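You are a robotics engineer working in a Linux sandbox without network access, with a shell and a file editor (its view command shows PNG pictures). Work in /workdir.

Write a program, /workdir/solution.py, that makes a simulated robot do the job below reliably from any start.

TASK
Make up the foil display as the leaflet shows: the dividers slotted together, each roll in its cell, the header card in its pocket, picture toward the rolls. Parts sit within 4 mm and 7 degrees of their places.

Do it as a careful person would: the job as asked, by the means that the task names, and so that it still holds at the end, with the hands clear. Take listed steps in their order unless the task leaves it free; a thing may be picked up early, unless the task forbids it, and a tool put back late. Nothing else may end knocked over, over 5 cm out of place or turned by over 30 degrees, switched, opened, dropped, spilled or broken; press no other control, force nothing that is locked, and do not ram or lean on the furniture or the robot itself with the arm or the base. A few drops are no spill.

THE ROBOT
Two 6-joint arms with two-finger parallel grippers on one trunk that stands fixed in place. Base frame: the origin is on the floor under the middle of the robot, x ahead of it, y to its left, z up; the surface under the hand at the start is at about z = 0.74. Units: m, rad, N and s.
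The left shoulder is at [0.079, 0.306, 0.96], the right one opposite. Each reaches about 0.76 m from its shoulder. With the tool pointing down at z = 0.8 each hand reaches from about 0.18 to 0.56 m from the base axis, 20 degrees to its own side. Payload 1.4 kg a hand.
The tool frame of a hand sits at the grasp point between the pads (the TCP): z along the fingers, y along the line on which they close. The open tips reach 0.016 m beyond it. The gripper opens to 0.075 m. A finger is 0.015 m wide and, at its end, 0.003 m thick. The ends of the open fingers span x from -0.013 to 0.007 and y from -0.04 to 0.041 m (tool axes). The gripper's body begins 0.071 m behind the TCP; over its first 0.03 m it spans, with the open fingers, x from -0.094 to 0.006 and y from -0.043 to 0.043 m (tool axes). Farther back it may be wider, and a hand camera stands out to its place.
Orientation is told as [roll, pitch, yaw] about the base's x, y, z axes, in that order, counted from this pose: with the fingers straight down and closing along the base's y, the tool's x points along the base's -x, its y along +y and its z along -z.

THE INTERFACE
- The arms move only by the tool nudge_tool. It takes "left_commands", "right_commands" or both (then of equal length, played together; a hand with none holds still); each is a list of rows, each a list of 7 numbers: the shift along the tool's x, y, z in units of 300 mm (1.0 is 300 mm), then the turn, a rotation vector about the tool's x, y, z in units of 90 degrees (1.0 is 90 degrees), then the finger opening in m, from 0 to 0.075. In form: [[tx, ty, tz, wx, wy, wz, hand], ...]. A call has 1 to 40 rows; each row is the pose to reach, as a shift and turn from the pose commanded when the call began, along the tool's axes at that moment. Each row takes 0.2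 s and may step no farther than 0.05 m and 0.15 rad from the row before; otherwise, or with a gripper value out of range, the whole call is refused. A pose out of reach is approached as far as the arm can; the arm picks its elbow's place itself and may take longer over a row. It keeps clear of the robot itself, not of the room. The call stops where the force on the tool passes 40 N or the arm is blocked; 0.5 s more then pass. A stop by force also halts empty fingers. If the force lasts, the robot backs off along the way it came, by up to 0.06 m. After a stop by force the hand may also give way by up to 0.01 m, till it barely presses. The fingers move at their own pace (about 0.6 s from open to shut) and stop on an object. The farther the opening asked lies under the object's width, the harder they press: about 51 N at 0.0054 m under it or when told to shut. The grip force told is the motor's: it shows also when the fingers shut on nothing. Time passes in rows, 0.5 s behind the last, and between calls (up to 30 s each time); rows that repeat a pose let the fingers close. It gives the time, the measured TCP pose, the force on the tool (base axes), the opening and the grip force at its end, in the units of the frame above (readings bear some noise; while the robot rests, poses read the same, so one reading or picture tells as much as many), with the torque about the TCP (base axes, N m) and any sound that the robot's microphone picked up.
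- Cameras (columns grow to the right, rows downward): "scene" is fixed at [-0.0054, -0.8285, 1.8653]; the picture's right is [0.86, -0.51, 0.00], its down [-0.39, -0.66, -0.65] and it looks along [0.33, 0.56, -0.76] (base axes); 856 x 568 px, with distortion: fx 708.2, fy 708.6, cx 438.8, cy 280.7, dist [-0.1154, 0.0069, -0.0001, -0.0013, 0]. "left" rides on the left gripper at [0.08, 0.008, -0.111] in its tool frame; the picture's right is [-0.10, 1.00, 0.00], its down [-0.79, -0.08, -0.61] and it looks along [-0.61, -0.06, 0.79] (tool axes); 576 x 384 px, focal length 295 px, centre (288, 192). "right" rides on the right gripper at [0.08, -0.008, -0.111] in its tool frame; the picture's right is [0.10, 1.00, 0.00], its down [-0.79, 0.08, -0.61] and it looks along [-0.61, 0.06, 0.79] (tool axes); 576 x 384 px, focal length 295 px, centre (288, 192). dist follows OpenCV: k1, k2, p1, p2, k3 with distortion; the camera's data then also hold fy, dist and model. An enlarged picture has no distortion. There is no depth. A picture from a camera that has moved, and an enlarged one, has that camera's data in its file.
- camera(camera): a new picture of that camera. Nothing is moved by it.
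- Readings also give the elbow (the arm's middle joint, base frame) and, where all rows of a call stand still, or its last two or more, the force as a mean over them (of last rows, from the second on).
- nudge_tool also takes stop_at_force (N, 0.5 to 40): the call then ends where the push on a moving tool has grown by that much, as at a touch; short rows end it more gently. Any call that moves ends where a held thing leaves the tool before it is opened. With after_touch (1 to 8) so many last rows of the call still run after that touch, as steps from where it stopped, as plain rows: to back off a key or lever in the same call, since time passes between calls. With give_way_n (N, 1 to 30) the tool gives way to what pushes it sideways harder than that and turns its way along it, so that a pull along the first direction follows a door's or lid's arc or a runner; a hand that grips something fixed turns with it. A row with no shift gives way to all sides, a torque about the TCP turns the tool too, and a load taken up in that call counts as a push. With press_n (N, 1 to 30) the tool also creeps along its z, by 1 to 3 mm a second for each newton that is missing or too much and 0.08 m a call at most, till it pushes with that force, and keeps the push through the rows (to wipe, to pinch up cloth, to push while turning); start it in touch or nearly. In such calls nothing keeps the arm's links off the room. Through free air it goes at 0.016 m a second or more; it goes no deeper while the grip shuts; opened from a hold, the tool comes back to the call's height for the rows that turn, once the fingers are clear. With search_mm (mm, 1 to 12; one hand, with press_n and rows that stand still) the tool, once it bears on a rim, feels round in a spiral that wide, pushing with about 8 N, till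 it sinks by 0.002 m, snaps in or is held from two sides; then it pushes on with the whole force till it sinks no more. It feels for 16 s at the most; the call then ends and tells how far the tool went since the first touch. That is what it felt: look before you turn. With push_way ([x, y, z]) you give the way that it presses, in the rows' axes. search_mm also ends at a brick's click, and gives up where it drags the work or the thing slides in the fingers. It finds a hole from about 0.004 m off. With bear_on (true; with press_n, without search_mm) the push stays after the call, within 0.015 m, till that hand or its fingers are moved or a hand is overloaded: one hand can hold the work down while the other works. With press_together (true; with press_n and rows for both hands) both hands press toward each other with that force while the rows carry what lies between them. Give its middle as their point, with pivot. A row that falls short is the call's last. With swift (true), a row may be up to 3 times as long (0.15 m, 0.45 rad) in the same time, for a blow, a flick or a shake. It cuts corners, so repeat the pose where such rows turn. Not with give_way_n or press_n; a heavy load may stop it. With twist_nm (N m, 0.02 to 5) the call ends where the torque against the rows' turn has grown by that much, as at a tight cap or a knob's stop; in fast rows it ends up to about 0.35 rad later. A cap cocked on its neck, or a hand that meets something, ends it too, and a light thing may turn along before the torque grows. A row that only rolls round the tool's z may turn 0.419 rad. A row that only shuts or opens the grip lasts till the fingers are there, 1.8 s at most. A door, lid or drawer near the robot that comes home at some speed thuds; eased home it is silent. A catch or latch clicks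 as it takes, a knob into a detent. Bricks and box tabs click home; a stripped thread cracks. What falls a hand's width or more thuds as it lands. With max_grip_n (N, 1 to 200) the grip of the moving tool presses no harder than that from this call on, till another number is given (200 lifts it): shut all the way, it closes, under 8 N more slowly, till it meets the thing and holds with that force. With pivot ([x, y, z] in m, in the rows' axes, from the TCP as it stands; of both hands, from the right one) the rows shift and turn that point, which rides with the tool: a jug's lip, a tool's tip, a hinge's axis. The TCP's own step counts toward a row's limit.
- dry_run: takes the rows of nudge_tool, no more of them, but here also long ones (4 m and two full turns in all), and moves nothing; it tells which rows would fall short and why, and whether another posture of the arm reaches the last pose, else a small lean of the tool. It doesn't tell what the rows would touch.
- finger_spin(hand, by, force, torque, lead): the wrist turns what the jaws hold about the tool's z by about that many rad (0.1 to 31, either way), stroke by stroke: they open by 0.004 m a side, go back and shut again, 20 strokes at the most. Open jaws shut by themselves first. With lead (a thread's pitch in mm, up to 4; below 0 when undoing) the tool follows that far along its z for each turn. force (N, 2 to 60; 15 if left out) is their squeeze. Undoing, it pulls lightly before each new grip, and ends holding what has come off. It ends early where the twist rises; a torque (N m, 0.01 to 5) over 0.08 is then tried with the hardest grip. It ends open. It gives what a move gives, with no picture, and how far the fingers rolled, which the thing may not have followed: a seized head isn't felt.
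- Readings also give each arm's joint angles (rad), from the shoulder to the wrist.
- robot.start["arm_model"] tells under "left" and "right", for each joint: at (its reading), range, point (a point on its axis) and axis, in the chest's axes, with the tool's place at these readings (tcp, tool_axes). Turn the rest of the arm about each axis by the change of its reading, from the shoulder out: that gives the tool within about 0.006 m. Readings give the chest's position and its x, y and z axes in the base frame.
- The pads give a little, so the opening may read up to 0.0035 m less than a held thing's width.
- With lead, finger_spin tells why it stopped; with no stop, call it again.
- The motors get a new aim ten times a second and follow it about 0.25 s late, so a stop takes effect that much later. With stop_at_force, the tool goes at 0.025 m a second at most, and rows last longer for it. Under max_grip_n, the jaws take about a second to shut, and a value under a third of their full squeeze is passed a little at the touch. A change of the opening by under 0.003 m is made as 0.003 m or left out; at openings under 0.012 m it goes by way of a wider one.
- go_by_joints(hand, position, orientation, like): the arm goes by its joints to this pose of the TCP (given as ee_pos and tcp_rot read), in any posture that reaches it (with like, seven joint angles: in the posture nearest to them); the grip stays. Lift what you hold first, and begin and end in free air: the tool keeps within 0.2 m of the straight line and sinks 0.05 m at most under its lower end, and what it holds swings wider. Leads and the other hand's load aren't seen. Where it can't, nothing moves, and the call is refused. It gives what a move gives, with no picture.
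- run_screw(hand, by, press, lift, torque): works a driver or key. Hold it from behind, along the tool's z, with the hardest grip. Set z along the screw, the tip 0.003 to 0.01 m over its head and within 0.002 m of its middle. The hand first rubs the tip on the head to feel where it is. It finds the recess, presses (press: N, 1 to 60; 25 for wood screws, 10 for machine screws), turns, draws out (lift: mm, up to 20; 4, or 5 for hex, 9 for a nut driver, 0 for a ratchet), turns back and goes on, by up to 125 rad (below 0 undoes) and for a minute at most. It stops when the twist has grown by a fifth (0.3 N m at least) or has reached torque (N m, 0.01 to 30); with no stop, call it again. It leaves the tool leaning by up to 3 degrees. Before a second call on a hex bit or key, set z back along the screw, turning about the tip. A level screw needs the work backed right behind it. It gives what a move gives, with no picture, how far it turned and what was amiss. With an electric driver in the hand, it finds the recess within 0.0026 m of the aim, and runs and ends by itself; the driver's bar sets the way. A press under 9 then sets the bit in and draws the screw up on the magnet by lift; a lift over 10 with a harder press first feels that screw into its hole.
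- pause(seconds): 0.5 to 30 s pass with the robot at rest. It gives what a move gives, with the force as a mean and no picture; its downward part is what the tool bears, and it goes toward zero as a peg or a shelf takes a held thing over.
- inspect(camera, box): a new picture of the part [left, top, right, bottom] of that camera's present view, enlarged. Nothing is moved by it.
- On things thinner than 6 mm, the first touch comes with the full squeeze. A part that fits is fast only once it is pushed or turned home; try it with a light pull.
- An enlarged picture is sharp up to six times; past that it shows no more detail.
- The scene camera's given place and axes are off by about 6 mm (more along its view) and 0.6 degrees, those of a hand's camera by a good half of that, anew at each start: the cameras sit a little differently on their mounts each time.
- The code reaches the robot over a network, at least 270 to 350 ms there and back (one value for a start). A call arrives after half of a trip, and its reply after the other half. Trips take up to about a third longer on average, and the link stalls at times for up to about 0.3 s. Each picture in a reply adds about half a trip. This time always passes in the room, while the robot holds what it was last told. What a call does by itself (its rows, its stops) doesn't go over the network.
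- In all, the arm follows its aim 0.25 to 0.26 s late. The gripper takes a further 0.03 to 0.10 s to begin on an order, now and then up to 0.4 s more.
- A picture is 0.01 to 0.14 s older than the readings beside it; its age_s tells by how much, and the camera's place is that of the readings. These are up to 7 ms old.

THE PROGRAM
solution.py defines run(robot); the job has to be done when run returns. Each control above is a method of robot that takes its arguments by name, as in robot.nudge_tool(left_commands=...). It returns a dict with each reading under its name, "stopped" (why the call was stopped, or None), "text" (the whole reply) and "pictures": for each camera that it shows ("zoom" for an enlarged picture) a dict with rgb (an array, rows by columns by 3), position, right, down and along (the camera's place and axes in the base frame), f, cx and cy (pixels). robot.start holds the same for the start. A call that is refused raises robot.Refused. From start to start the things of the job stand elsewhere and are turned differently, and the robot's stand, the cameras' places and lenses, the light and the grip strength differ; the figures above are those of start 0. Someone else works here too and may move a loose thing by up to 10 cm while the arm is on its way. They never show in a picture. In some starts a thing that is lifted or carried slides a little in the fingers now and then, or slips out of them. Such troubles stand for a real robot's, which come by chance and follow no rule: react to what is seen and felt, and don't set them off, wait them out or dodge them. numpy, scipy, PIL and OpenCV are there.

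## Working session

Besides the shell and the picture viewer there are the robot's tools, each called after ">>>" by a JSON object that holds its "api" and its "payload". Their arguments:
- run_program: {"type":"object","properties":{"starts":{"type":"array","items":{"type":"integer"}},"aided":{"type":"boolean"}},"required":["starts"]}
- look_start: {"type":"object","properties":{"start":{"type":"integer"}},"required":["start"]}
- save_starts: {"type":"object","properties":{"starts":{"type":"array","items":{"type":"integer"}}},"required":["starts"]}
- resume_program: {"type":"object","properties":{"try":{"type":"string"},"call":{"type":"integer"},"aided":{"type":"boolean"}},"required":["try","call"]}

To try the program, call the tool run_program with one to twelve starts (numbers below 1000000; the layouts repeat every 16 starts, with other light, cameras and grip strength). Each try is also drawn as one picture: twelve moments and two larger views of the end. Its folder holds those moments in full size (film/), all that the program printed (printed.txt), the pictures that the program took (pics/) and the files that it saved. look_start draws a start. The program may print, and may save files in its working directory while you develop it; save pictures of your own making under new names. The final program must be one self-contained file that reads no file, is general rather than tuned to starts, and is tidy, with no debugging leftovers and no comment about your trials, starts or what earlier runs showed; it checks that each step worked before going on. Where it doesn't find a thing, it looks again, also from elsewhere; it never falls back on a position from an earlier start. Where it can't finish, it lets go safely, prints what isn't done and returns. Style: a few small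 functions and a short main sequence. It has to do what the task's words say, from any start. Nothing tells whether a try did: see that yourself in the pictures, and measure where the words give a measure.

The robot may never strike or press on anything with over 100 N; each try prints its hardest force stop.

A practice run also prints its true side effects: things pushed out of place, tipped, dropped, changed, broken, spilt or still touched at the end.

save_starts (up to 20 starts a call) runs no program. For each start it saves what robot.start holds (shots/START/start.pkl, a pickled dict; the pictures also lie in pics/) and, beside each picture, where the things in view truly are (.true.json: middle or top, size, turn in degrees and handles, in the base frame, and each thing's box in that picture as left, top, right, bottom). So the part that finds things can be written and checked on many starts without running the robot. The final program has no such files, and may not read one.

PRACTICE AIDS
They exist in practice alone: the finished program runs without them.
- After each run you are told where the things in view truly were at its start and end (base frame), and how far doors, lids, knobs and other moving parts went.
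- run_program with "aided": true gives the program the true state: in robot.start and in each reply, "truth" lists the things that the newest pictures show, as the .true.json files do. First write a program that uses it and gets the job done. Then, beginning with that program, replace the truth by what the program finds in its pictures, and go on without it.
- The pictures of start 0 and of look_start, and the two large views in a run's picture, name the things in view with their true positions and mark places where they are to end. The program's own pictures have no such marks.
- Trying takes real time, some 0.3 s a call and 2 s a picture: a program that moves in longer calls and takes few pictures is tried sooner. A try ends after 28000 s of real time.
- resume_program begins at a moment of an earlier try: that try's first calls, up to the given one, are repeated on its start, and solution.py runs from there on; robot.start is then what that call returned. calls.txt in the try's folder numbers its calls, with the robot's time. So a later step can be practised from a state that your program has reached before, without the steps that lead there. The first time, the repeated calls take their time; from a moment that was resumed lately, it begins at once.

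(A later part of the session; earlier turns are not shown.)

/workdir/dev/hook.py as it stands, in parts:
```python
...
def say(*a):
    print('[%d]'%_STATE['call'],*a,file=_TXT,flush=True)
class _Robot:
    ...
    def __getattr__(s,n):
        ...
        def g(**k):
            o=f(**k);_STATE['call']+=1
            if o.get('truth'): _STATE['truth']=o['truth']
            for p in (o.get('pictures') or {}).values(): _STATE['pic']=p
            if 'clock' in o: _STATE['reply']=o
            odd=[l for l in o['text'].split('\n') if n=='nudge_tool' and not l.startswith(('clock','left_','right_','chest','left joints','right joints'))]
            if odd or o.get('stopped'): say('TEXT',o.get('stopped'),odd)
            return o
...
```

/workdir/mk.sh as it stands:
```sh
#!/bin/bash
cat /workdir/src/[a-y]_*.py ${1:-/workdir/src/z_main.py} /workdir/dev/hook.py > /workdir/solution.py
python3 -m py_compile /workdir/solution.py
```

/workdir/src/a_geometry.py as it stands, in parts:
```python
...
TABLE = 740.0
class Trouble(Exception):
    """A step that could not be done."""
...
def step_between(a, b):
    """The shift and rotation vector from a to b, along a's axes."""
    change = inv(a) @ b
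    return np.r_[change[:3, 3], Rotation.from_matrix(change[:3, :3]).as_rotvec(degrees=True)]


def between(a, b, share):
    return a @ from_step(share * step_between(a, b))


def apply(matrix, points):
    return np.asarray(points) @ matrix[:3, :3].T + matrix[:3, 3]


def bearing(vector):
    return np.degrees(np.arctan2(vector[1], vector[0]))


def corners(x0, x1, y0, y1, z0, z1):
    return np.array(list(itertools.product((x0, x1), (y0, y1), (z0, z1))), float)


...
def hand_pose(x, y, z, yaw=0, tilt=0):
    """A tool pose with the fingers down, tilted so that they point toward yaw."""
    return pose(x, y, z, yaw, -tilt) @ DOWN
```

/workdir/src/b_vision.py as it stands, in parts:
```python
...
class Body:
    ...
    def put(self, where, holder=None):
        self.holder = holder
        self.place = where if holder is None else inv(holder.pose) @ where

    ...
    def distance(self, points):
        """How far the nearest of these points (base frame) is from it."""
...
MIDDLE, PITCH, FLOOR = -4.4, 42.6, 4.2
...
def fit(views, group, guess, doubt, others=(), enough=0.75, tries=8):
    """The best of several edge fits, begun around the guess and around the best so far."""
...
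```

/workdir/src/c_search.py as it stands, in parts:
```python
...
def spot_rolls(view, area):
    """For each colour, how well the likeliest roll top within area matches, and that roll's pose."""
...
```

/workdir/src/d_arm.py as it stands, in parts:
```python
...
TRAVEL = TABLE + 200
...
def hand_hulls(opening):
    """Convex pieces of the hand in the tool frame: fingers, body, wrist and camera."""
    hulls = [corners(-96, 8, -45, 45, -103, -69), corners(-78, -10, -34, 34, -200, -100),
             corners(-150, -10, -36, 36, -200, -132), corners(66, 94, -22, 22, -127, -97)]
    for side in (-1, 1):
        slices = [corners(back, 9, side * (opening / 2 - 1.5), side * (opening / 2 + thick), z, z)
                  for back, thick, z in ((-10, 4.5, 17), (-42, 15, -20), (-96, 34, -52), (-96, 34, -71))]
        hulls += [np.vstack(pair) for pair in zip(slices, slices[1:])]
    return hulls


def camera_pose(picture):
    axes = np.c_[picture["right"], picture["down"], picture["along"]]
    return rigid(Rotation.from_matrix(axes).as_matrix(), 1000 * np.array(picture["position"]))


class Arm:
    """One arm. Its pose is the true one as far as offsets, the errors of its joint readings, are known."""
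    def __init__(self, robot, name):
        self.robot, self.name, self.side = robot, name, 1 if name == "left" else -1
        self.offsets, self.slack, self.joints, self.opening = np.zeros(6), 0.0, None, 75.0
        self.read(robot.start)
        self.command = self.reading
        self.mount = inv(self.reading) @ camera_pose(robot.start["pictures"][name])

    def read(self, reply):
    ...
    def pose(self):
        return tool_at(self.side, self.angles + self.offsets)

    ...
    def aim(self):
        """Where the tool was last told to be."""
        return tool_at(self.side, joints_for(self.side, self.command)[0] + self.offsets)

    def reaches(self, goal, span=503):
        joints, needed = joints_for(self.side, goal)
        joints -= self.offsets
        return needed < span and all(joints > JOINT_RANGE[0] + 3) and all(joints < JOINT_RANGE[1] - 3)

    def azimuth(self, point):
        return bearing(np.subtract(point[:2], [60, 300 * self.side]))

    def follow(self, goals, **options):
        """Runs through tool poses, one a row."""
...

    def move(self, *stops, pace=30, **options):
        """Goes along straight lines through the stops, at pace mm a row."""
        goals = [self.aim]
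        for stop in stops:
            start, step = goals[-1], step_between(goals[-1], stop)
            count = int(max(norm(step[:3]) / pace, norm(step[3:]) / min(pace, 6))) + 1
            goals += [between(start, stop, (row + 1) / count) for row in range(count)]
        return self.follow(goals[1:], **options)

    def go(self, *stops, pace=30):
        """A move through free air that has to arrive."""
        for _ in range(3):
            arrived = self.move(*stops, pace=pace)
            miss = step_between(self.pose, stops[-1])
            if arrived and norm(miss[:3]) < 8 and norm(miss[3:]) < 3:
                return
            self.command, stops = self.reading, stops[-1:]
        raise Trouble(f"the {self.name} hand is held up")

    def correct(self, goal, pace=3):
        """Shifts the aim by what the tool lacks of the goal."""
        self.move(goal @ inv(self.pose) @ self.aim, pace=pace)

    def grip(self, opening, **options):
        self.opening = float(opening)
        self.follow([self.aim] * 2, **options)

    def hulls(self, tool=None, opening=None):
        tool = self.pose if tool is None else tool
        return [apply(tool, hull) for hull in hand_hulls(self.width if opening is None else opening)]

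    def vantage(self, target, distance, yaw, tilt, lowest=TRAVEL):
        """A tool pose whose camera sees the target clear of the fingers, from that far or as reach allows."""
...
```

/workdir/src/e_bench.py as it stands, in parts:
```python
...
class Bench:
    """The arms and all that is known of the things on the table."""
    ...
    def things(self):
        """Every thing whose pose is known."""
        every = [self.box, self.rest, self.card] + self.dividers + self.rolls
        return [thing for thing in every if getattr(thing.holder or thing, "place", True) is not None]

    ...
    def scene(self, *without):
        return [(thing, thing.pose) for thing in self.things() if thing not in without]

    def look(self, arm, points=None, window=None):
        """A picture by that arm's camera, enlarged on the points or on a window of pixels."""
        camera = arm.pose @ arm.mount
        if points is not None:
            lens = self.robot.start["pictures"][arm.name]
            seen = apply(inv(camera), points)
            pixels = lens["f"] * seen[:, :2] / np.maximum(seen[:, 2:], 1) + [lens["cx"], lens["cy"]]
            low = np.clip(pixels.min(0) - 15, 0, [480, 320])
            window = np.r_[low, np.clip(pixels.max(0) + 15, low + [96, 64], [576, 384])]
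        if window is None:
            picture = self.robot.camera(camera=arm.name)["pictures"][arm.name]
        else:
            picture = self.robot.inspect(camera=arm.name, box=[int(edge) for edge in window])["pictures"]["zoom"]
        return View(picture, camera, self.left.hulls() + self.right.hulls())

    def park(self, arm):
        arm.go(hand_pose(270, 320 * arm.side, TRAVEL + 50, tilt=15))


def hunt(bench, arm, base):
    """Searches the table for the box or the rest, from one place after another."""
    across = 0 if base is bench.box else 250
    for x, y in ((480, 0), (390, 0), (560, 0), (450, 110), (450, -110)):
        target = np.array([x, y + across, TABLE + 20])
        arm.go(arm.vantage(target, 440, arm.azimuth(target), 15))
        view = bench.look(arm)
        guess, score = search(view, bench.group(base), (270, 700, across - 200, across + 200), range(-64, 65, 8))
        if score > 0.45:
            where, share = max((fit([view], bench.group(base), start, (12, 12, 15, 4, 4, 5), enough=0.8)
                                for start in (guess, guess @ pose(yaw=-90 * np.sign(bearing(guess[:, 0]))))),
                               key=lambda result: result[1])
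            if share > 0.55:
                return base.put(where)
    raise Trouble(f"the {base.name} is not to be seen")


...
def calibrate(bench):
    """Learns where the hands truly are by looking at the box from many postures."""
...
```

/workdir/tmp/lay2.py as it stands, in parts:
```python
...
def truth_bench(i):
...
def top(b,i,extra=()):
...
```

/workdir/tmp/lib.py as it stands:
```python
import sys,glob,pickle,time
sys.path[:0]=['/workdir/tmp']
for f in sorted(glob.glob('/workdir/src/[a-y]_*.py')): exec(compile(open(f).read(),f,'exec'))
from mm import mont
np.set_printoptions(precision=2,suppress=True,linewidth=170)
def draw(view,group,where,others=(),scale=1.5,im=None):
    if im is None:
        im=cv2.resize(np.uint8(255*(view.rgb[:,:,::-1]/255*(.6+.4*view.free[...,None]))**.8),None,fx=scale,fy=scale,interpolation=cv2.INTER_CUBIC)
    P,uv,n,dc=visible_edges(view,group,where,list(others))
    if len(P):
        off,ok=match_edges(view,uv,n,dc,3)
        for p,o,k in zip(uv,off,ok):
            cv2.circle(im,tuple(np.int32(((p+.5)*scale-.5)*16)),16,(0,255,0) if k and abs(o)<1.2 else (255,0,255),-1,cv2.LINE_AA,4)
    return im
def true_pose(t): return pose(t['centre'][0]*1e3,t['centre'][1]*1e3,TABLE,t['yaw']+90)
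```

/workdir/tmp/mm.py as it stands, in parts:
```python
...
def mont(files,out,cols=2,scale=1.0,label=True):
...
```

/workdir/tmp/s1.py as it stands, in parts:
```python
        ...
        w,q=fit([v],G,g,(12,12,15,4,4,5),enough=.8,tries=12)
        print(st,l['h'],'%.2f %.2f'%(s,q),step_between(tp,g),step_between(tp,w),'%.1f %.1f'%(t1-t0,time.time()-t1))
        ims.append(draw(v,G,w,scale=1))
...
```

```bash
cd /workdir && python3 - <<'E'
def sub(f,a,b):
    s=open(f).read();assert s.count(a)==1,(f,a,s.count(a));open(f,'w').write(s.replace(a,b))
f='src/d_arm.py'
s=open(f).read()
a=s.index('    def move(self');b=s.index('    def grip(self')
s=s[:a]+'''    def move(self, *stops, pace=30, **options):
        """Goes along straight lines through the stops, at pace mm a row, and comes to rest."""
        goals = [self.aim]
        for stop in stops:
            start, step = goals[-1], step_between(goals[-1], stop)
            count = int(max(norm(step[:3]) / pace, norm(step[3:]) / min(pace, 6))) + 1
            goals += [between(start, stop, (row + 1) / count) for row in range(count)]
        return self.follow(goals[1:] + goals[-1:] * (4 if pace > 10 else 1), **options)

    def go(self, *stops, pace=30):
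        """A move through free air that has to arrive."""
        for _ in range(3):
            arrived = self.move(*stops, pace=pace)
            miss = step_between(self.pose, stops[-1])
            if arrived and norm(miss[:3]) < 15 and norm(miss[3:]) < 5:
                return
            self.command, stops = self.reading, stops[-1:]
        raise Trouble(f"the {self.name} hand is held up")

    def travel(self, goal, height=TRAVEL):
        """Rises to height, crosses and comes down on the goal."""
        stops = [pose(z=max(0, height - end[2, 3])) @ end for end in (self.aim, goal)]
        self.go(*stops, goal)

    def shift(self, *stops, pace=4):
        """Goes slowly through the stops, allowing for how far the tool now is off its aim."""
        lag = inv(self.pose) @ self.aim
        self.move(*[stop @ lag for stop in stops], pace=pace)

'''+s[b:]
s=s.replace('''        self.mount = inv(self.reading) @ camera_pose(robot.start["pictures"][name])
''','''        picture = robot.start["pictures"][name]
        self.mount = inv(self.reading) @ camera_pose(picture)
        self.focal, self.centre = picture["f"], np.array([picture["cx"], picture["cy"]])
''')
s=s.replace('''    hulls = [corners(-96, 8, -45, 45, -103, -69), corners(-78, -10, -34, 34, -200, -100),''','''    hulls = [corners(-96, 8, -45, 45, -103, -69), corners(-78, -10, -34, 34, -200, -100),''')
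open(f,'w').write(s)
f='src/e_bench.py'
sub(f,'''            lens = self.robot.start["pictures"][arm.name]
''','')
sub(f,'lens["f"] * seen[:, :2] / np.maximum(seen[:, 2:], 1) + [lens["cx"], lens["cy"]]','arm.focal * seen[:, :2] / np.maximum(seen[:, 2:], 1) + arm.centre')
sub(f,'arm.go(hand_pose(270, 320 * arm.side, TRAVEL + 50, tilt=15))','arm.travel(hand_pose(270, 320 * arm.side, TRAVEL + 50, tilt=15))')
sub(f,'arm.go(arm.vantage(target, 440','arm.travel(arm.vantage(target, 440')
E
cat > src/f_plan.py <<'E'


def survey(bench):
    """Finds the rolls that are not yet in the box."""
    arm, loose = bench.right, [roll for roll in bench.rolls if roll.holder is None]
    best = dict.fromkeys(loose, 0.25)
    arm.opening = 75
    for x, y in ((400, -200), (540, -150), (540, -330), (330, -330), (330, -100), (600, 0), (450, -450)):
        target = np.array([x, y, TABLE + 64])
        arm.travel(arm.vantage(target, 380, arm.azimuth(target), 10))
        for roll, (score, where) in zip(bench.rolls, spot_rolls(bench.look(arm), (230, 800, -520, 160))):
            if score > best.get(roll, np.inf):
                best[roll] = score
                roll.put(where)
        if min(best.values(), default=1) > 0.55:
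            return


def sight(bench, view, thing, guess, doubt):
    """Where the view shows a thing, with the parts that stand in it."""
    group = bench.group(thing)
    others = [(body, guess @ inv(thing.pose) @ where) for body, where in bench.scene(*dict(group))]
    where, share = fit([view], group, guess, doubt, others)
    if share < 0.5:
        raise Trouble(f"the {thing.name} is not where it was")
    return where


# ---------------------------------------------------------------- planning

def fingers_at(x, y, z, yaw=0, tilt=20):
    """The tool pose that has its fingertips at this point."""
    return hand_pose(x, y, z, yaw, tilt) @ pose(z=-16)


class Job:
    """How a part goes into the box.

    seat is its pose in the box, grip the tool's pose on the part, and way the poses, counted
    from the seat, that it passes through from just above the opening.
    """

    def __init__(self, part, arm, seat, grip, way):
        self.part, self.arm, self.seat, self.grip, self.way = part, arm, seat, grip, way

    def can_seat(self, box, span=503):
        tool = box @ self.seat @ self.grip
        return all(self.arm.reaches(pose(z=lift) @ tool, span) for lift in (0, self.way[0][2, 3] + 20))


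def list_jobs(bench):
    jobs = []
    for index, divider in enumerate(bench.dividers):
        aside = PITCH / 2 * (-1) ** index
        seat = pose(MIDDLE + aside, 0, FLOOR, yaw=-90) if index < 2 else pose(MIDDLE, -aside, FLOOR)
        leaning = pose(-60.5, pitch=-4) @ pose(62)
        way = [pose(z=35 if index < 2 else 41) @ leaning, pose(z=27) @ leaning, pose(-3, z=26) @ leaning]
        jobs.append(Job(divider, bench.left, seat, fingers_at(0, 0, 22), way))
    for index, roll in enumerate(bench.rolls):
        seat = pose(MIDDLE + PITCH * (1 - index // 3), PITCH * (1 - index % 3), FLOOR, yaw=45)
        jobs.append(Job(roll, bench.right, seat, fingers_at(0, 0, 51), [pose(z=43), pose(z=31)]))
    way = [pose(0, -2, 43), pose(0, -2, 35.5), pose(0, 2.5, 35), pose(0, 2, 24)]
    return jobs + [Job(bench.card, bench.left, pose(64.8, 0, FLOOR, yaw=-90), fingers_at(0, 0, 125), way)]


def can_take(arm, tool, span=503):
    return all(arm.reaches(pose(z=lift) @ tool, span) for lift in (0, 35))


def outline(thing, where):
    """Points along the edges of a thing's bulk, if it stood there."""
    return apply(where, np.vstack([np.linspace(a, b, 15) for a, b in itertools.combinations(thing.corners, 2)]))


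def plan_rest(bench, job):
    """The place, along its own length, to which the rest has to be drawn for the card to be in reach."""
    for pull, tilt in sorted(itertools.product(range(0, 200, 10), (25, 20, 10, 0)), key=lambda p: p[0] - 3 * p[1]):
        where, job.grip = bench.rest.pose @ pose(-pull), fingers_at(0, 0, 125, tilt=tilt)
        if can_take(job.arm, where @ job.part.place @ job.grip, 492) and apply(where, bench.rest.corners)[:, 0].min() > 245:
            return where
    raise Trouble("the header card cannot be brought within reach")


def plan_box(bench, jobs):
    """The nearest free place for the box at which all these jobs are in reach."""
    start = bench.box.pose
    others = [thing for thing in [bench.rest] + bench.rolls if thing.holder is None and thing.place is not None]
    room = [min(20, thing.distance(outline(bench.box, start)) - 2) for thing in others]
    moves = itertools.product(range(-240, 61, 10), range(-120, 201, 10), range(-20, 61, 5))
    for x, y, turn in sorted(moves, key=lambda move: norm(np.multiply(move, [1, 1, 2]))):
        where = pose(x, y) @ start @ pose(yaw=turn)
        if where[0, 3] > 340 and all(job.can_seat(where, 492) for job in reversed(jobs)):
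            swept = np.vstack([outline(bench.box, between(start, where, share)) for share in np.linspace(0, 1, 7)])
            if all(thing.distance(swept) > gap for thing, gap in zip(others, room)):
                return where
    raise Trouble("the box cannot be brought within reach")
E
cd tmp && cat > p1.py <<'E'
from lay2 import *
ims=[]
for i in range(16):
    b=truth_bench(i);J=list_jobs(b);t=time.time()
    r0=b.rest.pose;b0=b.box.pose
    r=plan_rest(b,J[-1]);b.rest.put(r)
    try: w=plan_box(b,[j for j in J if j.arm is b.left])
    except Trouble: w=b0;print('fail')
    g=fingers_at(-48,64.6,18,0,30)
    print(i,'pull %.0f'%norm((r-r0)[:2,3]),'tilt %.0f'%np.degrees(np.arcsin(J[-1].grip[0,2])),'box',w[:2,3],'%.0f'%bearing(w[:,0]),'move',step_between(b0,w)[[0,1,5]],'%.1fs'%(time.time()-t),
      'pinch',can_take(b.left,b0@g),can_take(b.left,w@g),'div',[''.join('+' if can_take(b.left,d.pose@pose(yaw=f)@J[0].grip) else '-' for f in(0,180)) for d in b.dividers],[can_take(b.left,r0@b.dividers[0].place@pose(yaw=f)@J[0].grip) for f in (0,180)])
    b.rest.put(r0);ims.append(top(b,i,[(b.box,w,(255,0,0)),(b.rest,r,(255,0,0))]))
mont(ims,'a.png',4,.7)
E
python3 p1.py
```

```text
0 pull 80 tilt 25 box [417. -28.] 24 move [-38.8  50.9  10. ] 0.2s pinch True True div ['++', '++', '++', '++'] [True, True]
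1 pull 10 tilt 25 box [416.   9.] 11 move [-116.8   -8.2   35. ] 0.6s pinch True True div ['+-', '+-', '+-', '+-'] [True, False]
2 pull 120 tilt 25 box [412.  30.] 4 move [-94.1  -6.6  40. ] 0.5s pinch True True div ['++', '++', '++', '++'] [True, True]
3 pull 70 tilt 25 box [463.  35.] 32 move [-26.7  13.6   5. ] 0.1s pinch True True div ['+-', '+-', '+-', '+-'] [True, False]
4 pull 40 tilt 25 box [430.  53.] 9 move [-76.1  -3.7  35. ] 0.3s pinch True True div ['++', '++', '++', '++'] [True, True]
5 pull 40 tilt 25 box [462.  61.] 26 move [-66.8  23.2  15. ] 0.2s pinch True True div ['+-', '+-', '+-', '+-'] [True, False]
6 pull 40 tilt 25 box [386.  40.] -14 move [-52.6 -11.4  20. ] 0.2s pinch True True div ['++', '++', '++', '++'] [True, True]
7 pull 40 tilt 25 box [419.  47.] 4 move [-50.8  -4.2  20. ] 0.2s pinch True True div ['+-', '+-', '+-', '+-'] [True, False]
8 pull 0 tilt 25 box [411.  21.] 6 move [-46.1  19.4  20. ] 0.2s pinch True True div ['++', '++', '++', '++'] [True, True]
9 pull 0 tilt 25 box [387.  15.] -5 move [-72.1  -1.6  30. ] 0.3s pinch True True div ['-+', '-+', '++', '++'] [False, True]
10 pull 50 tilt 25 box [428.   4.] 19 move [-118.4   29.5   40. ] 0.7s pinch True True div ['+-', '+-', '+-', '+-'] [True, False]
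11 pull 20 tilt 25 box [450.  89.] 13 move [-62.8   7.1  25. ] 0.2s pinch True True div ['+-', '+-', '+-', '+-'] [True, False]
12 pull 70 tilt 25 box [434.  15.] 20 move [-40.  10.  20.] 0.1s pinch True True div ['++', '++', '++', '++'] [True, True]
13 pull 80 tilt 25 box [423.  30.] 11 move [-98.1  -8.6  40. ] 0.5s pinch True True div ['+-', '++', '++', '++'] [True, True]
14 pull 50 tilt 10 box [398. 102.] -12 move [-201.2   -1.5   15. ] 1.1s pinch True True div ['-+', '-+', '-+', '-+'] [False, True]
15 pull 60 tilt 25 box [394. -34.] 15 move [-64.1  29.9  35. ] 0.4s pinch True True div ['++', '++', '++', '++'] [True, True]
```

View /workdir/tmp/a.png

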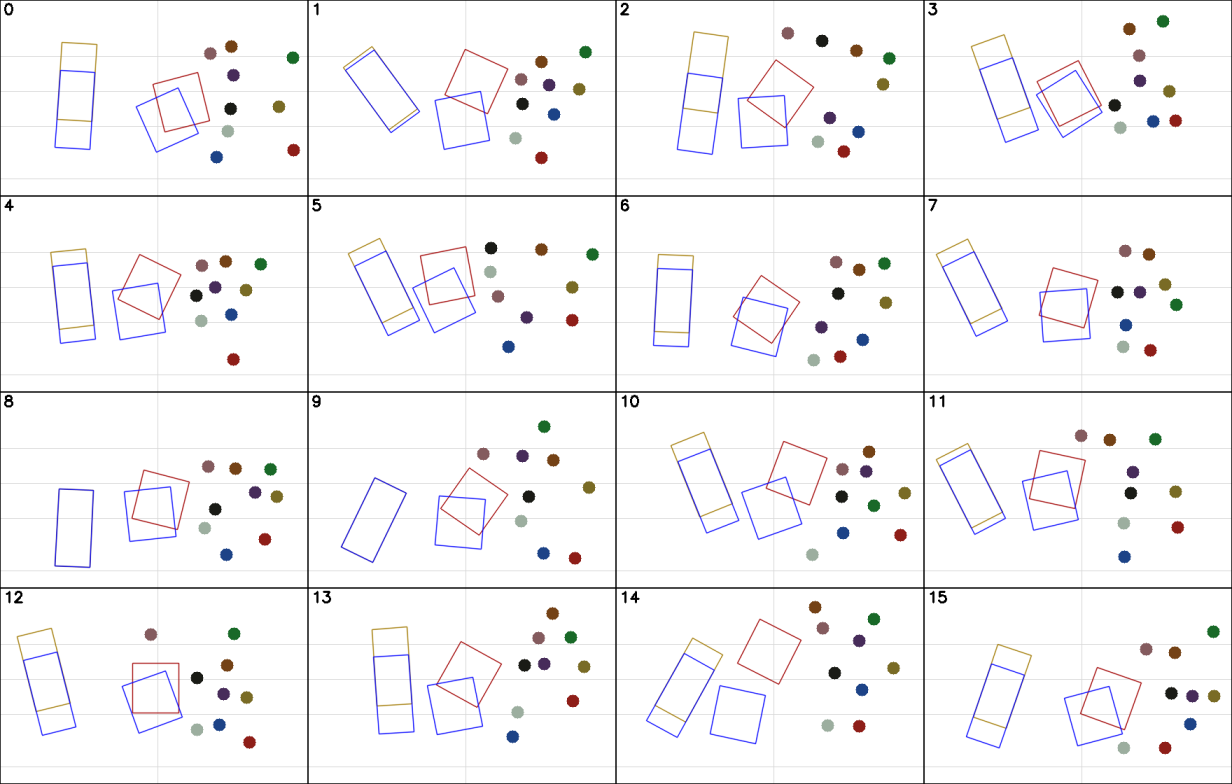

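```bash
cd /workdir && python3 - <<'E'
def sub(f,a,b):
    s=open(f).read();assert s.count(a)==1,(f,a,s.count(a));open(f,'w').write(s.replace(a,b))
sub('src/a_geometry.py','''def corners(''','''def levelled(where):
    """The pose set flat on the table."""
    return pose(*where[:2, 3], TABLE, bearing(where[:, 0]))


def corners(''')
f='src/f_plan.py'
sub(f,'bench.rest.pose @ pose(-pull)','levelled(bench.rest.pose) @ pose(-pull)')
sub(f,'start = bench.box.pose\n','start = levelled(bench.box.pose)\n')
E
cat > src/g_work.py <<'E'


def plan_roll(bench, job):
    """Sets the job's grip, and turns the round roll's frame, so that the hand has reach and room."""
    roll, arm, best = job.part, job.arm, (-np.inf,)
    others = [thing for thing in bench.things() if thing is not roll and norm((thing.pose - roll.pose)[:2, 3]) < 260]
    hand = np.vstack([np.linspace(a, b, 7) for hull in hand_hulls(ROLL_OPENING)
                      for a, b in itertools.combinations(hull, 2)])
    for tilt in range(20, 56, 5):
        job.grip = fingers_at(0, 0, 51, tilt=tilt)
        for turn in range(-70, 71, 10) if job.can_seat(levelled(bench.box.pose), 495) else ():
            where = pose(*roll.pose[:2, 3], TABLE, arm.azimuth(roll.pose[:, 3]) + turn)
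            if can_take(arm, where @ job.grip, 497):
                room = min([thing.distance(apply(where @ job.grip, hand)) for thing in others] + [10])
                best = max(best, (room - 0.25 * tilt - 0.04 * abs(turn), tilt, turn, where))
    if len(best) == 1:
        raise Trouble(f"the {roll.name} is out of reach")
    job.grip = fingers_at(0, 0, 51, tilt=best[1])
    roll.put(best[3])


# ---------------------------------------------------------------- handling

ROLL_OPENING = 54


def grasp(bench, arm, thing, grip):
    """Looks at a thing from just above, comes down on it and shuts the fingers."""
    base = thing.holder or thing
    arm.opening = ROLL_OPENING if thing.is_round else 22
    arm.travel(pose(z=40) @ thing.pose @ grip)
    view = bench.look(arm, apply(base.pose, 1.3 * base.corners))
    base.put(sight(bench, view, base, base.pose, (7, 7, 5, 1.5, 1.5, 2)))
    goal = thing.pose @ grip
    arm.shift(pose(z=28) @ goal)
    arm.shift(goal)
    if norm(step_between(arm.pose, goal)[:3]) > 6:
        raise Trouble(f"the fingers do not get round the {thing.name}")
    arm.grip(0, max_grip_n=10 if thing.is_round else 25)


def let_go(arm, opening):
    arm.grip(opening)
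    arm.move(pose(z=35) @ arm.aim, pace=8)


def drag(bench, thing, grip, goal):
    """Slides the box or the rest to the goal, holding it by thing."""
    arm, base = bench.left, thing.holder or thing
    if norm(step_between(levelled(base.pose), goal)) > 1:
        grasp(bench, arm, thing, grip)
        arm.move(pose(z=1) @ goal @ inv(levelled(base.pose)) @ arm.aim, pace=10)
        let_go(arm, 22)
        base.put(goal)
        find(bench, arm, base)


def find(bench, arm, base):
    target = base.pose[:3, 3] + [0, 0, 20]
    arm.opening = 75
    arm.travel(arm.vantage(target, 380, arm.azimuth(target), 20))
    view = bench.look(arm, apply(base.pose, 1.5 * base.corners))
    base.put(levelled(sight(bench, view, base, base.pose, (12, 12, 5, 1.5, 1.5, 6))))


def turn_to_reach(arm, divider, grip):
    if not can_take(arm, divider.pose @ grip):
        divider.place = divider.place @ pose(yaw=180)


def arrange(bench, jobs):
    """Brings the rest and the box within the left arm's reach."""
    first = jobs[0].part
    goal = plan_rest(bench, jobs[-1])
    turn_to_reach(bench.left, first, jobs[0].grip)
    drag(bench, first, fingers_at(0, 0, 17), goal)
    drag(bench, bench.box, fingers_at(-48, 64.6, 16, tilt=25), plan_box(bench, [job for job in jobs if job.arm is bench.left]))


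class Watcher:
    """The idle arm, posted to see a seat from the side of the hand that works there."""

    def __init__(self, bench, job):
        self.bench, self.job = bench, job
        self.arm = bench.right if job.arm is bench.left else bench.left
        self.box = levelled(bench.box.pose)
        seat = self.box @ job.seat
        self.arm.opening = 75
        self.arm.travel(self.arm.vantage(seat[:3, 3] + [0, 0, 40], 380, bearing(seat[:, 0]) - 90 * self.arm.side, 28))

    def look(self):
        """Its view, with the camera placed by the box that it sees."""
        bench, box = self.bench, self.bench.box
        view = bench.look(self.arm, apply(self.box, corners(-75, 75, -70, 70, 0, 110)))
        self.box = sight(bench, view, box, self.box, (6, 6, 5, 1.5, 1.5, 1.5))
        view.camera = box.pose @ inv(self.box) @ view.camera
        return view

    def measure(self):
        """Finds the held part and the box in both hands' pictures."""
        bench, box, arm, part = self.bench, self.bench.box, self.job.arm, self.job.part
        own = bench.look(arm, apply(box.pose, corners(-75, 75, -70, 70, 0, 110)))
        box.put(sight(bench, own, box, box.pose, (5, 5, 4, 1.5, 1.5, 1.5)))
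        where, share = fit([own, self.look()], bench.group(part), part.pose, (4, 3, 4, 2, 3, 2), bench.scene(part))
        if share < 0.5:
            raise Trouble(f"the {part.name} is not in the hand")
        part.put(where, arm)


def miss(part, goal):
    """How far a part's foot is from where goal has it: sideways and in height."""
    feet = np.outer([-62, 62], [not part.is_round, 0, 0])
    gaps = apply(inv(goal) @ part.pose, feet) - feet
    return norm(gaps[:, :2], axis=1).max(), np.abs(gaps[:, 2]).max()


def lead(bench, job, *way, pace=4):
    """Moves the held part through poses counted from its seat."""
    job.arm.shift(*[bench.box.pose @ job.seat @ step @ inv(job.part.place) for step in way], pace=pace)


def steer(bench, job, watcher):
    """Brings the held part to the start of its way."""
    for lift in (12, 0, 0, 0, 0, 0, 0, 0):
        watcher.measure()
        aside, height = miss(job.part, bench.box.pose @ job.seat @ job.way[0])
        say('steer', job.part.name, '%.1f %.1f' % (aside, height), step_between(bench.box.pose @ job.seat @ job.way[0], job.part.pose), 'grip', step_between(inv(job.grip), job.part.place))
        if aside < 1 and height < 2:
            return
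        lead(bench, job, pose(z=lift) @ job.way[0])
        lead(bench, job, pose(z=lift) @ job.way[0])


def insert(bench, job, watcher):
    """Leads the held part down into its seat."""
    part = job.part
    end = pose(z=7 if part.is_round else -1)
    for _ in range(5):
        steer(bench, job, watcher)
        lead(bench, job, *job.way[1:], pace=3)
        say('entered', step_between(bench.box.pose @ job.seat @ job.way[-1], part.pose))
        lead(bench, job, end)
        say('down', step_between(bench.box.pose @ job.seat @ end, part.pose))
        watcher.measure()
        say('seen', step_between(bench.box.pose @ job.seat @ end, part.pose), 'grip', step_between(inv(job.grip), job.part.place))
        if max(miss(part, bench.box.pose @ job.seat @ end)) < 3.5:
            return
        job.arm.shift(pose(z=job.way[0][2, 3] + 15) @ bench.box.pose @ job.seat @ job.grip)
    raise Trouble(f"the {part.name} does not go in")


def do(bench, job):
    arm, part = job.arm, job.part
    grip = job.grip
    if part.is_round:
        plan_roll(bench, job)
        grip = job.grip
    elif part is not bench.card:
        turn_to_reach(arm, part, grip)
    if part is bench.dividers[3]:
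        grip = pose(0, 0, 30, roll=6 * np.sign(part.place[0, 1])) @ pose(0, 0, -30) @ grip
    watcher = Watcher(bench, job)
    grasp(bench, arm, part, grip)
    part.holder, part.place = arm, inv(job.grip)
    arm.move(pose(z=25) @ arm.aim, pace=6)
    arm.travel(bench.box.pose @ job.seat @ pose(z=22) @ job.way[0] @ job.grip)
    insert(bench, job, watcher)
    let_go(arm, 43 if part.is_round else 14)
    part.holder, part.place = bench.box, job.seat
E
cat > dev/x3.py <<'E'
def run(robot):
    b=Bench(robot);calibrate(b)
    hunt(b,b.left,b.rest);b.park(b.left)
    survey(b);b.park(b.right)
    jobs=list_jobs(b)
    _STATE['verbose']=1
    arrange(b,jobs)
    for job in jobs[:4]:
        say('JOB',job.part.name);do(b,job)
    b.park(b.left)
E
python3 - <<'E'
f='/workdir/dev/hook.py'
s=open(f).read()
s=s.replace('''            for p in (o.get('pictures') or {}).values(): _STATE['pic']=p
''','''            if n in('camera','inspect'):
                p=list(o['pictures'].values())[0];a=_STATE['arms'][k['camera']]
                d=step_between(a.reading@a._m0,camera_pose(p))
                if norm(d)>.4: say('  drift',d)
''')
s+='''_Arm_init=Arm.__init__
def _ai(s,robot,name):
    _Arm_init(s,robot,name);s._m0=s.mount.copy();_STATE.setdefault('arms',{})[name]=s
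Arm.__init__=_ai
'''
open(f,'w').write(s)
E
./mk.sh dev/x3.py
```

```text
(no output)
```

>>> {"api": "run_program", "payload": {"starts": [3], "aided": true}}

```text
start 3: the program ran to its end; ended at 209 s after 98 calls; force stops 0; side effects: display strip is still touched; picture: runs/015_start3/film.png
truly, at the start (base frame, m): display box middle [0.493, 0.035, 0.762], turned -63.0 degrees; slotted divider middle [0.455, 0.201, 0.766], turned -70.0 degrees; slotted divider middle [0.498, 0.216, 0.766], turned -70.0 degrees; slotted divider middle [0.54, 0.231, 0.766], turned -70.0 degrees; slotted divider middle [0.583, 0.246, 0.766], turned -70.0 degrees; header card middle [0.623, 0.26, 0.821], turned -70.0 degrees; gold foil roll middle [0.5, -0.251, 0.772], turned -115.0 degrees; silver foil roll middle [0.396, -0.11, 0.772], turned -94.0 degrees; orange foil roll middle [0.678, -0.136, 0.772], turned -95.0 degrees; red foil roll middle [0.416, -0.269, 0.772], turned -76.0 degrees; pink foil roll middle [0.601, -0.165, 0.772], turned -125.0 degrees; purple foil roll middle [0.529, -0.166, 0.772], turned -87.0 degrees; blue foil roll middle [0.414, -0.205, 0.772], turned -98.0 degrees; green foil roll middle [0.699, -0.232, 0.772], turned -110.0 degrees; black foil roll middle [0.46, -0.094, 0.772], turned -81.0 degrees; small letter t block middle [0.42, 0.59, 0.752], turned -98.0 degrees
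truly, at the end (base frame, m): display box middle [0.484, 0.036, 0.762], turned -58.0 degrees; slotted divider middle [0.499, 0.045, 0.766], turned -58.0 degrees; slotted divider middle [0.458, 0.201, 0.766], turned -72.0 degrees; slotted divider middle [0.501, 0.215, 0.766], turned -72.0 degrees; slotted divider middle [0.544, 0.229, 0.766], turned -72.0 degrees; header card middle [0.583, 0.241, 0.821], turned -72.0 degrees; gold foil roll middle [0.5, -0.251, 0.772], turned -115.0 degrees; silver foil roll middle [0.396, -0.11, 0.772], turned -94.0 degrees; orange foil roll middle [0.678, -0.136, 0.772], turned -95.0 degrees; red foil roll middle [0.416, -0.269, 0.772], turned -76.0 degrees; pink foil roll middle [0.601, -0.165, 0.772], turned -125.0 degrees; purple foil roll middle [0.529, -0.166, 0.772], turned -87.0 degrees; blue foil roll middle [0.414, -0.205, 0.772], turned -98.0 degrees; green foil roll middle [0.699, -0.232, 0.772], turned -110.0 degrees; black foil roll middle [0.46, -0.094, 0.772], turned -81.0 degrees; slotted rest middle [0.502, 0.215, 0.749], turned -72.0 degrees
Traceback (most recent call last):
  File "solution.py", line 1017, in run
    try: _run(_Robot(robot))
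         ~~~~^^^^^^^^^^^^^^^
  File "solution.py", line 968, in run
    say('JOB',job.part.name);do(b,job)
                             ~~^^^^^^^
  File "solution.py", line 957, in do
    insert(bench, job, watcher)
    ~~~~~~^^^^^^^^^^^^^^^^^^^^^
  File "solution.py", line 934, in insert
    watcher.measure()
    ~~~~~~~~~~~~~~~^^
  File "solution.py", line 896, in measure
    raise Trouble(f"the {part.name} is not in the hand")
<run_path>.Trouble: the divider 1 is not in the hand
```

```bash
cd /workdir && cat runs/015_start3/log.txt | cut -c1-175 | grep -v '^ ' | awk 'NR>0' | head -150
```

```text
[3] search box 0 0.89 [492.  34.] 26
[3] fit box [0] q 0.82 moved [ 4.9 -0.5 -6.8  0.6  0.4 -0.1] 0.0s
[3] fit box [0] q 0.45 moved [ 5.4  0.1 -5.8 -0.2 -0.  -0.3] 0.3s
[5] fit box [1] q 0.94 moved [ 1.1  2.   1.2  0.2 -0.   0.1] 0.0s
[7] fit box [2] q 0.96 moved [ 1.2 -6.   4.6 -0.7 -0.3  0.1] 0.1s
[9] fit box [3] q 0.97 moved [-1.   2.6 -0.2  0.  -0.   0.3] 0.0s
[11]   drift [ 0.4 -0.2 -0.5  0.1 -0.   0. ]
[11] fit box [4] q 0.91 moved [ 1.2  1.9  0.4  0.2 -0.  -0.1] 0.0s
[13]   drift [ 0.1 -0.3 -0.3  0.1  0.1  0. ]
[13] fit box [5] q 0.89 moved [-0.9 -0.2 -0.7  0.3 -0.  -0. ] 0.0s
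[15]   drift [ 0.4 -0.2  0.3 -0.   0.1  0.1]
[15] fit box [6] q 0.91 moved [-1.7  0.6 -1.   0.4 -0.1  0.1] 0.0s
[17] fit box [7] q 0.94 moved [-0.2  0.2 -0.4  0.2 -0.2 -0.1] 0.0s
[20]   drift [ 0.8 -0.1 -0.  -0.  -0.  -0. ]
[20] search box 8 0.84 [508.   6.] 29
[20] fit box [8] q 0.83 moved [-2.7  4.7  4.3 -4.2  0.6 -1.7] 0.0s
[20] fit box [8] q 0.49 moved [-1.1 -7.8  6.3 -0.7 -4.  -1.5] 0.3s
[22]   drift [ 0.8  0.   0.3 -0.  -0.   0. ]
[22] fit box [9] q 0.92 moved [-0.4  0.6  5.8  0.   0.  -0.4] 0.0s
[24]   drift [-0.1 -0.5  0.  -0.1 -0.  -0. ]
[24] fit box [10] q 0.90 moved [ 0.1  6.1  0.1  0.2 -0.  -0. ] 0.0s
[26] fit box [11] q 0.86 moved [-3.9 -0.8 -0.5  0.1  0.2 -0.4] 0.0s
[28]   drift [ 0.8 -0.5  0.2 -0.  -0.1 -0. ]
[28] fit box [12] q 0.92 moved [ 0.5  0.5  1.4 -0.1 -0.1  0.3] 0.0s
[30]   drift [ 0.6  0.  -0.  -0.   0.   0. ]
[30] fit box [13] q 0.91 moved [-1.7  0.1 -0.6  0.1  0.2 -0.1] 0.0s
[32]   drift [ 1.1  0.2 -0.4 -0.1 -0.  -0. ]
[32] fit box [14] q 0.77 moved [-1.4 -0.5  0.6 -0.2  0.3 -0.1] 0.6s
[34]   drift [ 1.  -0.3 -0.2 -0.   0.   0. ]
[34] fit box [15] q 0.91 moved [-1.   0.8 -1.4 -0.1  0.3 -0.1] 0.0s
[34] calib miss 1.9 n 14 0.3s box [491.9  47.6] 28.3
[34]     right [ 1.3  0.   0.  -1.1  0.3 -1.2] mount [ 0.3 -0.6 -5.5] [ 0.8 -0.1  0. ]
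[34]     left [-1.  -0.1  0.4  2.5  2.6 -0.3] mount [ 0.5 -0.9 -3.6] [ 0.4 -0.3  0. ]
[36] search rest 16 0.83 [532. 252.] 21
[36] fit rest [16] q 0.85 moved [ 0.5 -2.2 -2.   0.5 -0.1  0.4] 0.1s
[36] fit rest [16] q 0.09 moved [ -8.8  -6.8 -18.   -0.5  -0.5   2.4] 0.8s
[41]   drift [-0.  -0.5  0.   0.   0.1  0. ]
[47]   drift [ 0.6 -0.2 -0.1 -0.   0.   0. ]
[49]   drift [ 0.4 -0.3 -0.2  0.   0.   0. ]
[53]   mv l 22 to [447.5 222.1 816. ] miss [-1.1  2.9  1.1] dj [-0.1 -0.3  0.2  0.3  0.4  0.4] span 368 F [1.4 0.7 1.5] w 22.0
[54]   drift [ 1.1 -0.4 -0.3 -0.   0.  -0. ]
[54] fit rest [24] q 0.82 moved [-3.8 -1.9  1.7 -0.   0.  -0. ] 0.2s
[55]   mv l 5 to [445.7 216.  804.6] miss [-0.9  3.7  0.4] dj [-0.2 -0.  -0.1  0.5  0.4  0.4] span 364 F [ 0.  -0.3  1. ] w 22.0
[56]   mv l 8 to [445.5 215.3 777.2] miss [-0.6  2.2  0.7] dj [-0.  -0.1 -0.1  0.4  0.3  0.4] span 357 F [-1.  -0.5  1.2] w 22.0
[57]   mv l 2 to [445.5 215.3 777.2] miss [-0.5  2.2  0.7] dj [-0.1 -0.1 -0.1  0.4  0.3  0.4] span 357 F [-1.1  0.6  1.8] w 2.1
[58]   mv l 7 to [392.5 196.5 778.2] miss [11.1  3.7  0.3] dj [-0.3  0.2 -0.2 -1.9  0.9 -1.9] span 308 F [4.6 1.7 1.2] w 2.1 j [ 16.3  27.  120.   17.8  71.4 -52.1]
[59]   mv l 2 to [392.5 196.5 778.2] miss [ 3.7  2.7 -0.7] dj [-0.1  0.2 -0.1 -0.6  0.7 -0.6] span 308 F [ 1.2  0.3 -1.1] w 22.0
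[60]   mv l 6 to [392.5 196.5 813.2] miss [ 1.4  2.8 -2. ] dj [ 0.   0.2  0.3 -0.6  0.7 -0.5] span 317 F [ 0.1 -0.3 -2.5] w 22.0
[61]   mv l 20 to [352.4 243.2 973. ] miss [ 0.9 -1.8 -1.2] dj [ 0.  -0.   0.4 -0.7 -0.3 -0.4] span 347 F [-0.6 -0.1 -1. ] w 75.0
[62] fit rest [25] q 0.84 moved [17.1 -3.4 -0.3  0.8 -0.2 -1.7] 0.4s
[63]   mv l 17 to [413.1  78.5 810.5] miss [-0.6 -0.2 -1.2] dj [ 0.   0.1  0.  -0.1 -0.6 -0.5] span 379 F [-0.9  0.3  0.6] w 23.0
[64]   drift [-0.3 -0.3 -0.3  0.1  0.1  0. ]
[64] fit box [26] q 0.90 moved [ 1.6  3.4  0.5 -0.3 -0.1  0.2] 0.1s
[65]   mv l 4 to [413.3  82.4 799.9] miss [-1.4 -2.2  0.4] dj [ 0.1  0.1 -0.4  0.4 -0.6 -0.6] span 373 F [ 0.2 -0.1  1.3] w 23.0
[66]   mv l 9 to [414.1  84.3 770.2] miss [-0.9 -1.7  0.8] dj [-0.1 -0.  -0.3  0.3 -0.6 -0.7] span 367 F [-1.   0.8  1. ] w 23.0
[67]   mv l 2 to [414.1  84.3 770.2] miss [-0.8 -1.6  0.4] dj [-0.1  0.1 -0.4  0.4 -0.6 -0.6] span 367 F [-1.6  1.1  0.9] w 3.6
[68]   mv l 4 to [391.8  74.  771.2] miss [6.1 1.1 0.5] dj [-0.2  0.1 -0.1 -1.2  0.6 -1. ] span 363 F [ 3.3 -0.8  2.4] w 3.6
[69]   mv l 2 to [391.8  74.  771.2] miss [2.2 1.4 0.1] dj [ 0.   0.1 -0.1 -0.2  0.5 -0.4] span 363 F [-0.3  0.6  0.2] w 21.7
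[70]   mv l 6 to [391.8  74.  806.2] miss [ 1.3  2.1 -2.2] dj [-0.1  0.4 -0.1 -0.1  0.5 -0.4] span 369 F [ 1.2  0.2 -2.1] w 21.7
[71]   mv l 21 to [361.4 107.7 973. ] miss [ 2.3 -2.9 -2.6] dj [ 0.1  0.6 -0.  -0.8  0.3  0.7] span 390 F [ 0.6 -1.  -0.7] w 74.7
[72]   drift [ 0.5 -0.3 -0.4 -0.1 -0.   0. ]
[72] fit box [27] q 0.90 moved [ 7.9 -3.7 -0.1 -0.2  0.2  0.6] 0.1s
[72] JOB divider 1
[73]   mv r 17 to [363.  -19.4 976.2] miss [ -7.2 -11.1  -0.4] dj [-0.1 -1.   0.7  2.3  0.4  0.1] span 406 F [-2.7 -6.2  2.8] w 74.7 j [42.4 14.9 90.2 48.3 94.4 10. ]
[74]   mv l 16 to [408.  206.1 823. ] miss [-2.1  0.7  1.6] dj [-0.  -0.4  0.1  0.5  0.4  0.3] span 335 F [0.3 0.1 1.9] w 21.1
[75]   drift [ 1.2 -0.2 -0.2 -0.   0.  -0. ]
[75] fit rest [28] q 0.73 moved [-4.7 -2.8  0.2  0.5  0.1 -0.4] 1.3s
[76]   mv l 5 to [406.6 201.3 809.9] miss [-0.5  2.5  0.8] dj [-0.1 -0.2 -0.   0.3  0.4  0.3] span 331 F [0.4 0.5 0.9] w 21.1
[77]   mv l 8 to [405.  199.5 782.8] miss [-0.4  2.4  1.4] dj [-0.1 -0.3  0.1  0.3  0.3  0.2] span 324 F [-0.5  1.6  0.6] w 21.1
[78]   mv l 2 to [405.  199.5 782.8] miss [1.1 1.8 0.2] dj [ 0.  -0.1  0.1 -0.2  0.4  0.1] span 324 F [-0.6  1.   0.8] w 1.7
[79]   mv l 6 to [405.  199.5 807.8] miss [ 0.5  2.  -3.1] dj [-0.   0.4  0.2 -0.5  0.4  0.1] span 330 F [ 0.  -0.3 -2.2] w 1.9
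[80]   mv l 19 to [490.8  63.8 842.1] miss [0.3 1.9 0.8] dj [-0.1  0.  -0.3  0.6 -0.3 -0.4] span 437 F [-0.1 -0.5  1.2] w 1.9
[81]   drift [ 1.1 -0.4  0.2 -0.  -0.   0. ]
[81] fit box [29] q 0.89 moved [ 0.8  1.9  0.2 -0.   0.   0.4] 0.1s
[82]   drift [ 2.4  0.2  7.4 -1.5  0.5  0.1]
[82] fit box [30] q 0.68 moved [-14.   -7.6  -4.   -0.2   1.4  -0.6] 0.8s
[82] fit divider 1 [29, 30] q 0.65 moved [ 0.6 -0.6  0.1 -0.5 -0.5  0.2] 0.5s
[82] steer divider 1 2.9 23.1 [ 2.8 -0.5 22.7 -0.7 -0.4 -0.4] grip [ 0.6 -0.6  0.1 -0.5 -0.5  0.2]
[83]   mv l 4 to [490.3  64.5 831.3] miss [-0.   1.6  1.7] dj [-0.1 -0.3  0.2  0.2 -0.4 -0.6] span 434 F [0.1 0.6 0.9] w 1.9
[84]   mv l 2 to [490.5  64.8 830.5] miss [1.  0.8 1. ] dj [-0.1 -0.3  0.3 -0.4 -0.4 -0.8] span 435 F [-3.   1.4  0.1] w 1.9
[85]   drift [ 0.8 -0.2  0.  -0.   0.  -0. ]
[85] fit box [31] q 0.84 moved [-2.4 -1.3  0.  -0.  -0.1 -0.4] 0.1s
[86]   drift [ 2.5  0.1  7.5 -1.5  0.5  0.1]
[86] fit box [32] q 0.84 moved [-0.2 -0.1  0.1 -0.1  0.1 -0. ] 0.1s
[86] fit divider 1 [31, 32] q 0.70 moved [ 0.2 -0.1  0.1 -0.  -0.1 -0.1] 0.5s
[86] steer divider 1 3.1 11.7 [ 1.   2.8 11.4  0.1 -0.3  0.1] grip [ 0.9 -0.7  0.2 -0.5 -0.6  0.1]
[87]   mv l 4 to [488.3  63.3 819.2] miss [0.4 2.  1.7] dj [-0.2 -0.2 -0.1  0.4 -0.6 -0.7] span 432 F [0.5 1.  1. ] w 1.9
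[88]   mv l 2 to [488.9  62.1 818.5] miss [-0.7  1.9  1. ] dj [-0.1  0.  -0.4  1.  -0.4 -0.6] span 431 F [-1.1  1.3  1.3] w 1.9
[89]   drift [ 1.1 -0.   0.1 -0.1  0.   0. ]
[89] fit box [33] q 0.87 moved [-0.4  0.1 -0.1  0.   0.1  0.1] 0.1s
[90]   drift [ 2.5  0.1  7.5 -1.5  0.5  0.1]
[90] fit box [34] q 0.81 moved [ 0.1 -0.1  0.2 -0.1 -0.2 -0. ] 0.1s
[90] fit divider 1 [33, 34] q 0.60 moved [-0.2 -0.  -0.1 -0.   0.  -0.1] 0.5s
[90] steer divider 1 1.1 1.1 [-0.8 -0.7 -0.6  0.   0.5 -0. ] grip [ 0.7 -0.7  0.1 -0.5 -0.6  0. ]
[91]   mv l 2 to [489.7  62.  819.1] miss [-1.6  1.9 -1.2] dj [-0.   0.2 -0.2  0.7 -0.1 -0.6] span 430 F [-0.2  0.5  0.1] w 1.9
[92]   mv l 2 to [490.6  62.  821.4] miss [-1.6  1.  -2.5] dj [-0.1  0.3 -0.1  0.4 -0.1 -0.6] span 431 F [ 0.5  0.9 -1.3] w 1.9
[93] fit box [35] q 0.86 moved [-0.1 -0.7  0.9 -0.2 -0.  -0.2] 0.1s
[94]   drift [ 2.5  0.1  7.7 -1.5  0.5  0.1]
[94] fit box [36] q 0.80 moved [-0.1 -0.1 -0.1  0.   0.   0. ] 0.1s
[94] fit divider 1 [35, 36] q 0.63 moved [ 0.1 -0.   0.3  0.  -0.1 -0.1] 0.5s
[94] steer divider 1 0.4 1.9 [ 0.2 -0.3 -1.8  0.2  0.1  0. ] grip [ 0.8 -0.7  0.4 -0.4 -0.7 -0. ]
[95]   mv l 6 to [489.1  65.1 814.1] miss [-0.9  0.6 -0.7] dj [-0.   0.2 -0.4  0.7  0.3 -0.1] span 427 F [ 1.4 -1.2  0.6] w 1.9
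[95] entered [0.8 0.5 1.8 0.2 0.  0.5]
[96]   mv l 10 to [490.9  61.8 781.5] miss [ 1.5 -0.   1.9] dj [ 0.  -0.3  0.3 -0.5 -0.2  0.1] span 439 F [-3.8  2.5  1. ] w 1.9
[96] down [ 2.6  1.7  2.6  0.  -1.1  0.2]
[97]   drift [ 0.9 -0.  -0.  -0.1  0.  -0. ]
[97] fit box [37] q 0.88 moved [ 1.3 -1.9 -0.6  0.2  0.   0.3] 0.1s
[98]   drift [ 2.5  0.   7.7 -1.6  0.5  0.1]
[98] fit box [38] q 0.82 moved [ 1.1 -2.7  0.   0.1  0.2  0.2] 0.1s
[98] fit divider 1 [37, 38] q 0.38 moved [-0.   0.   0.2 -0.1 -0.2  0. ] 0.5s
[98] Traceback (most recent call last):
<run_path>.Trouble: the divider 1 is not in the hand
```

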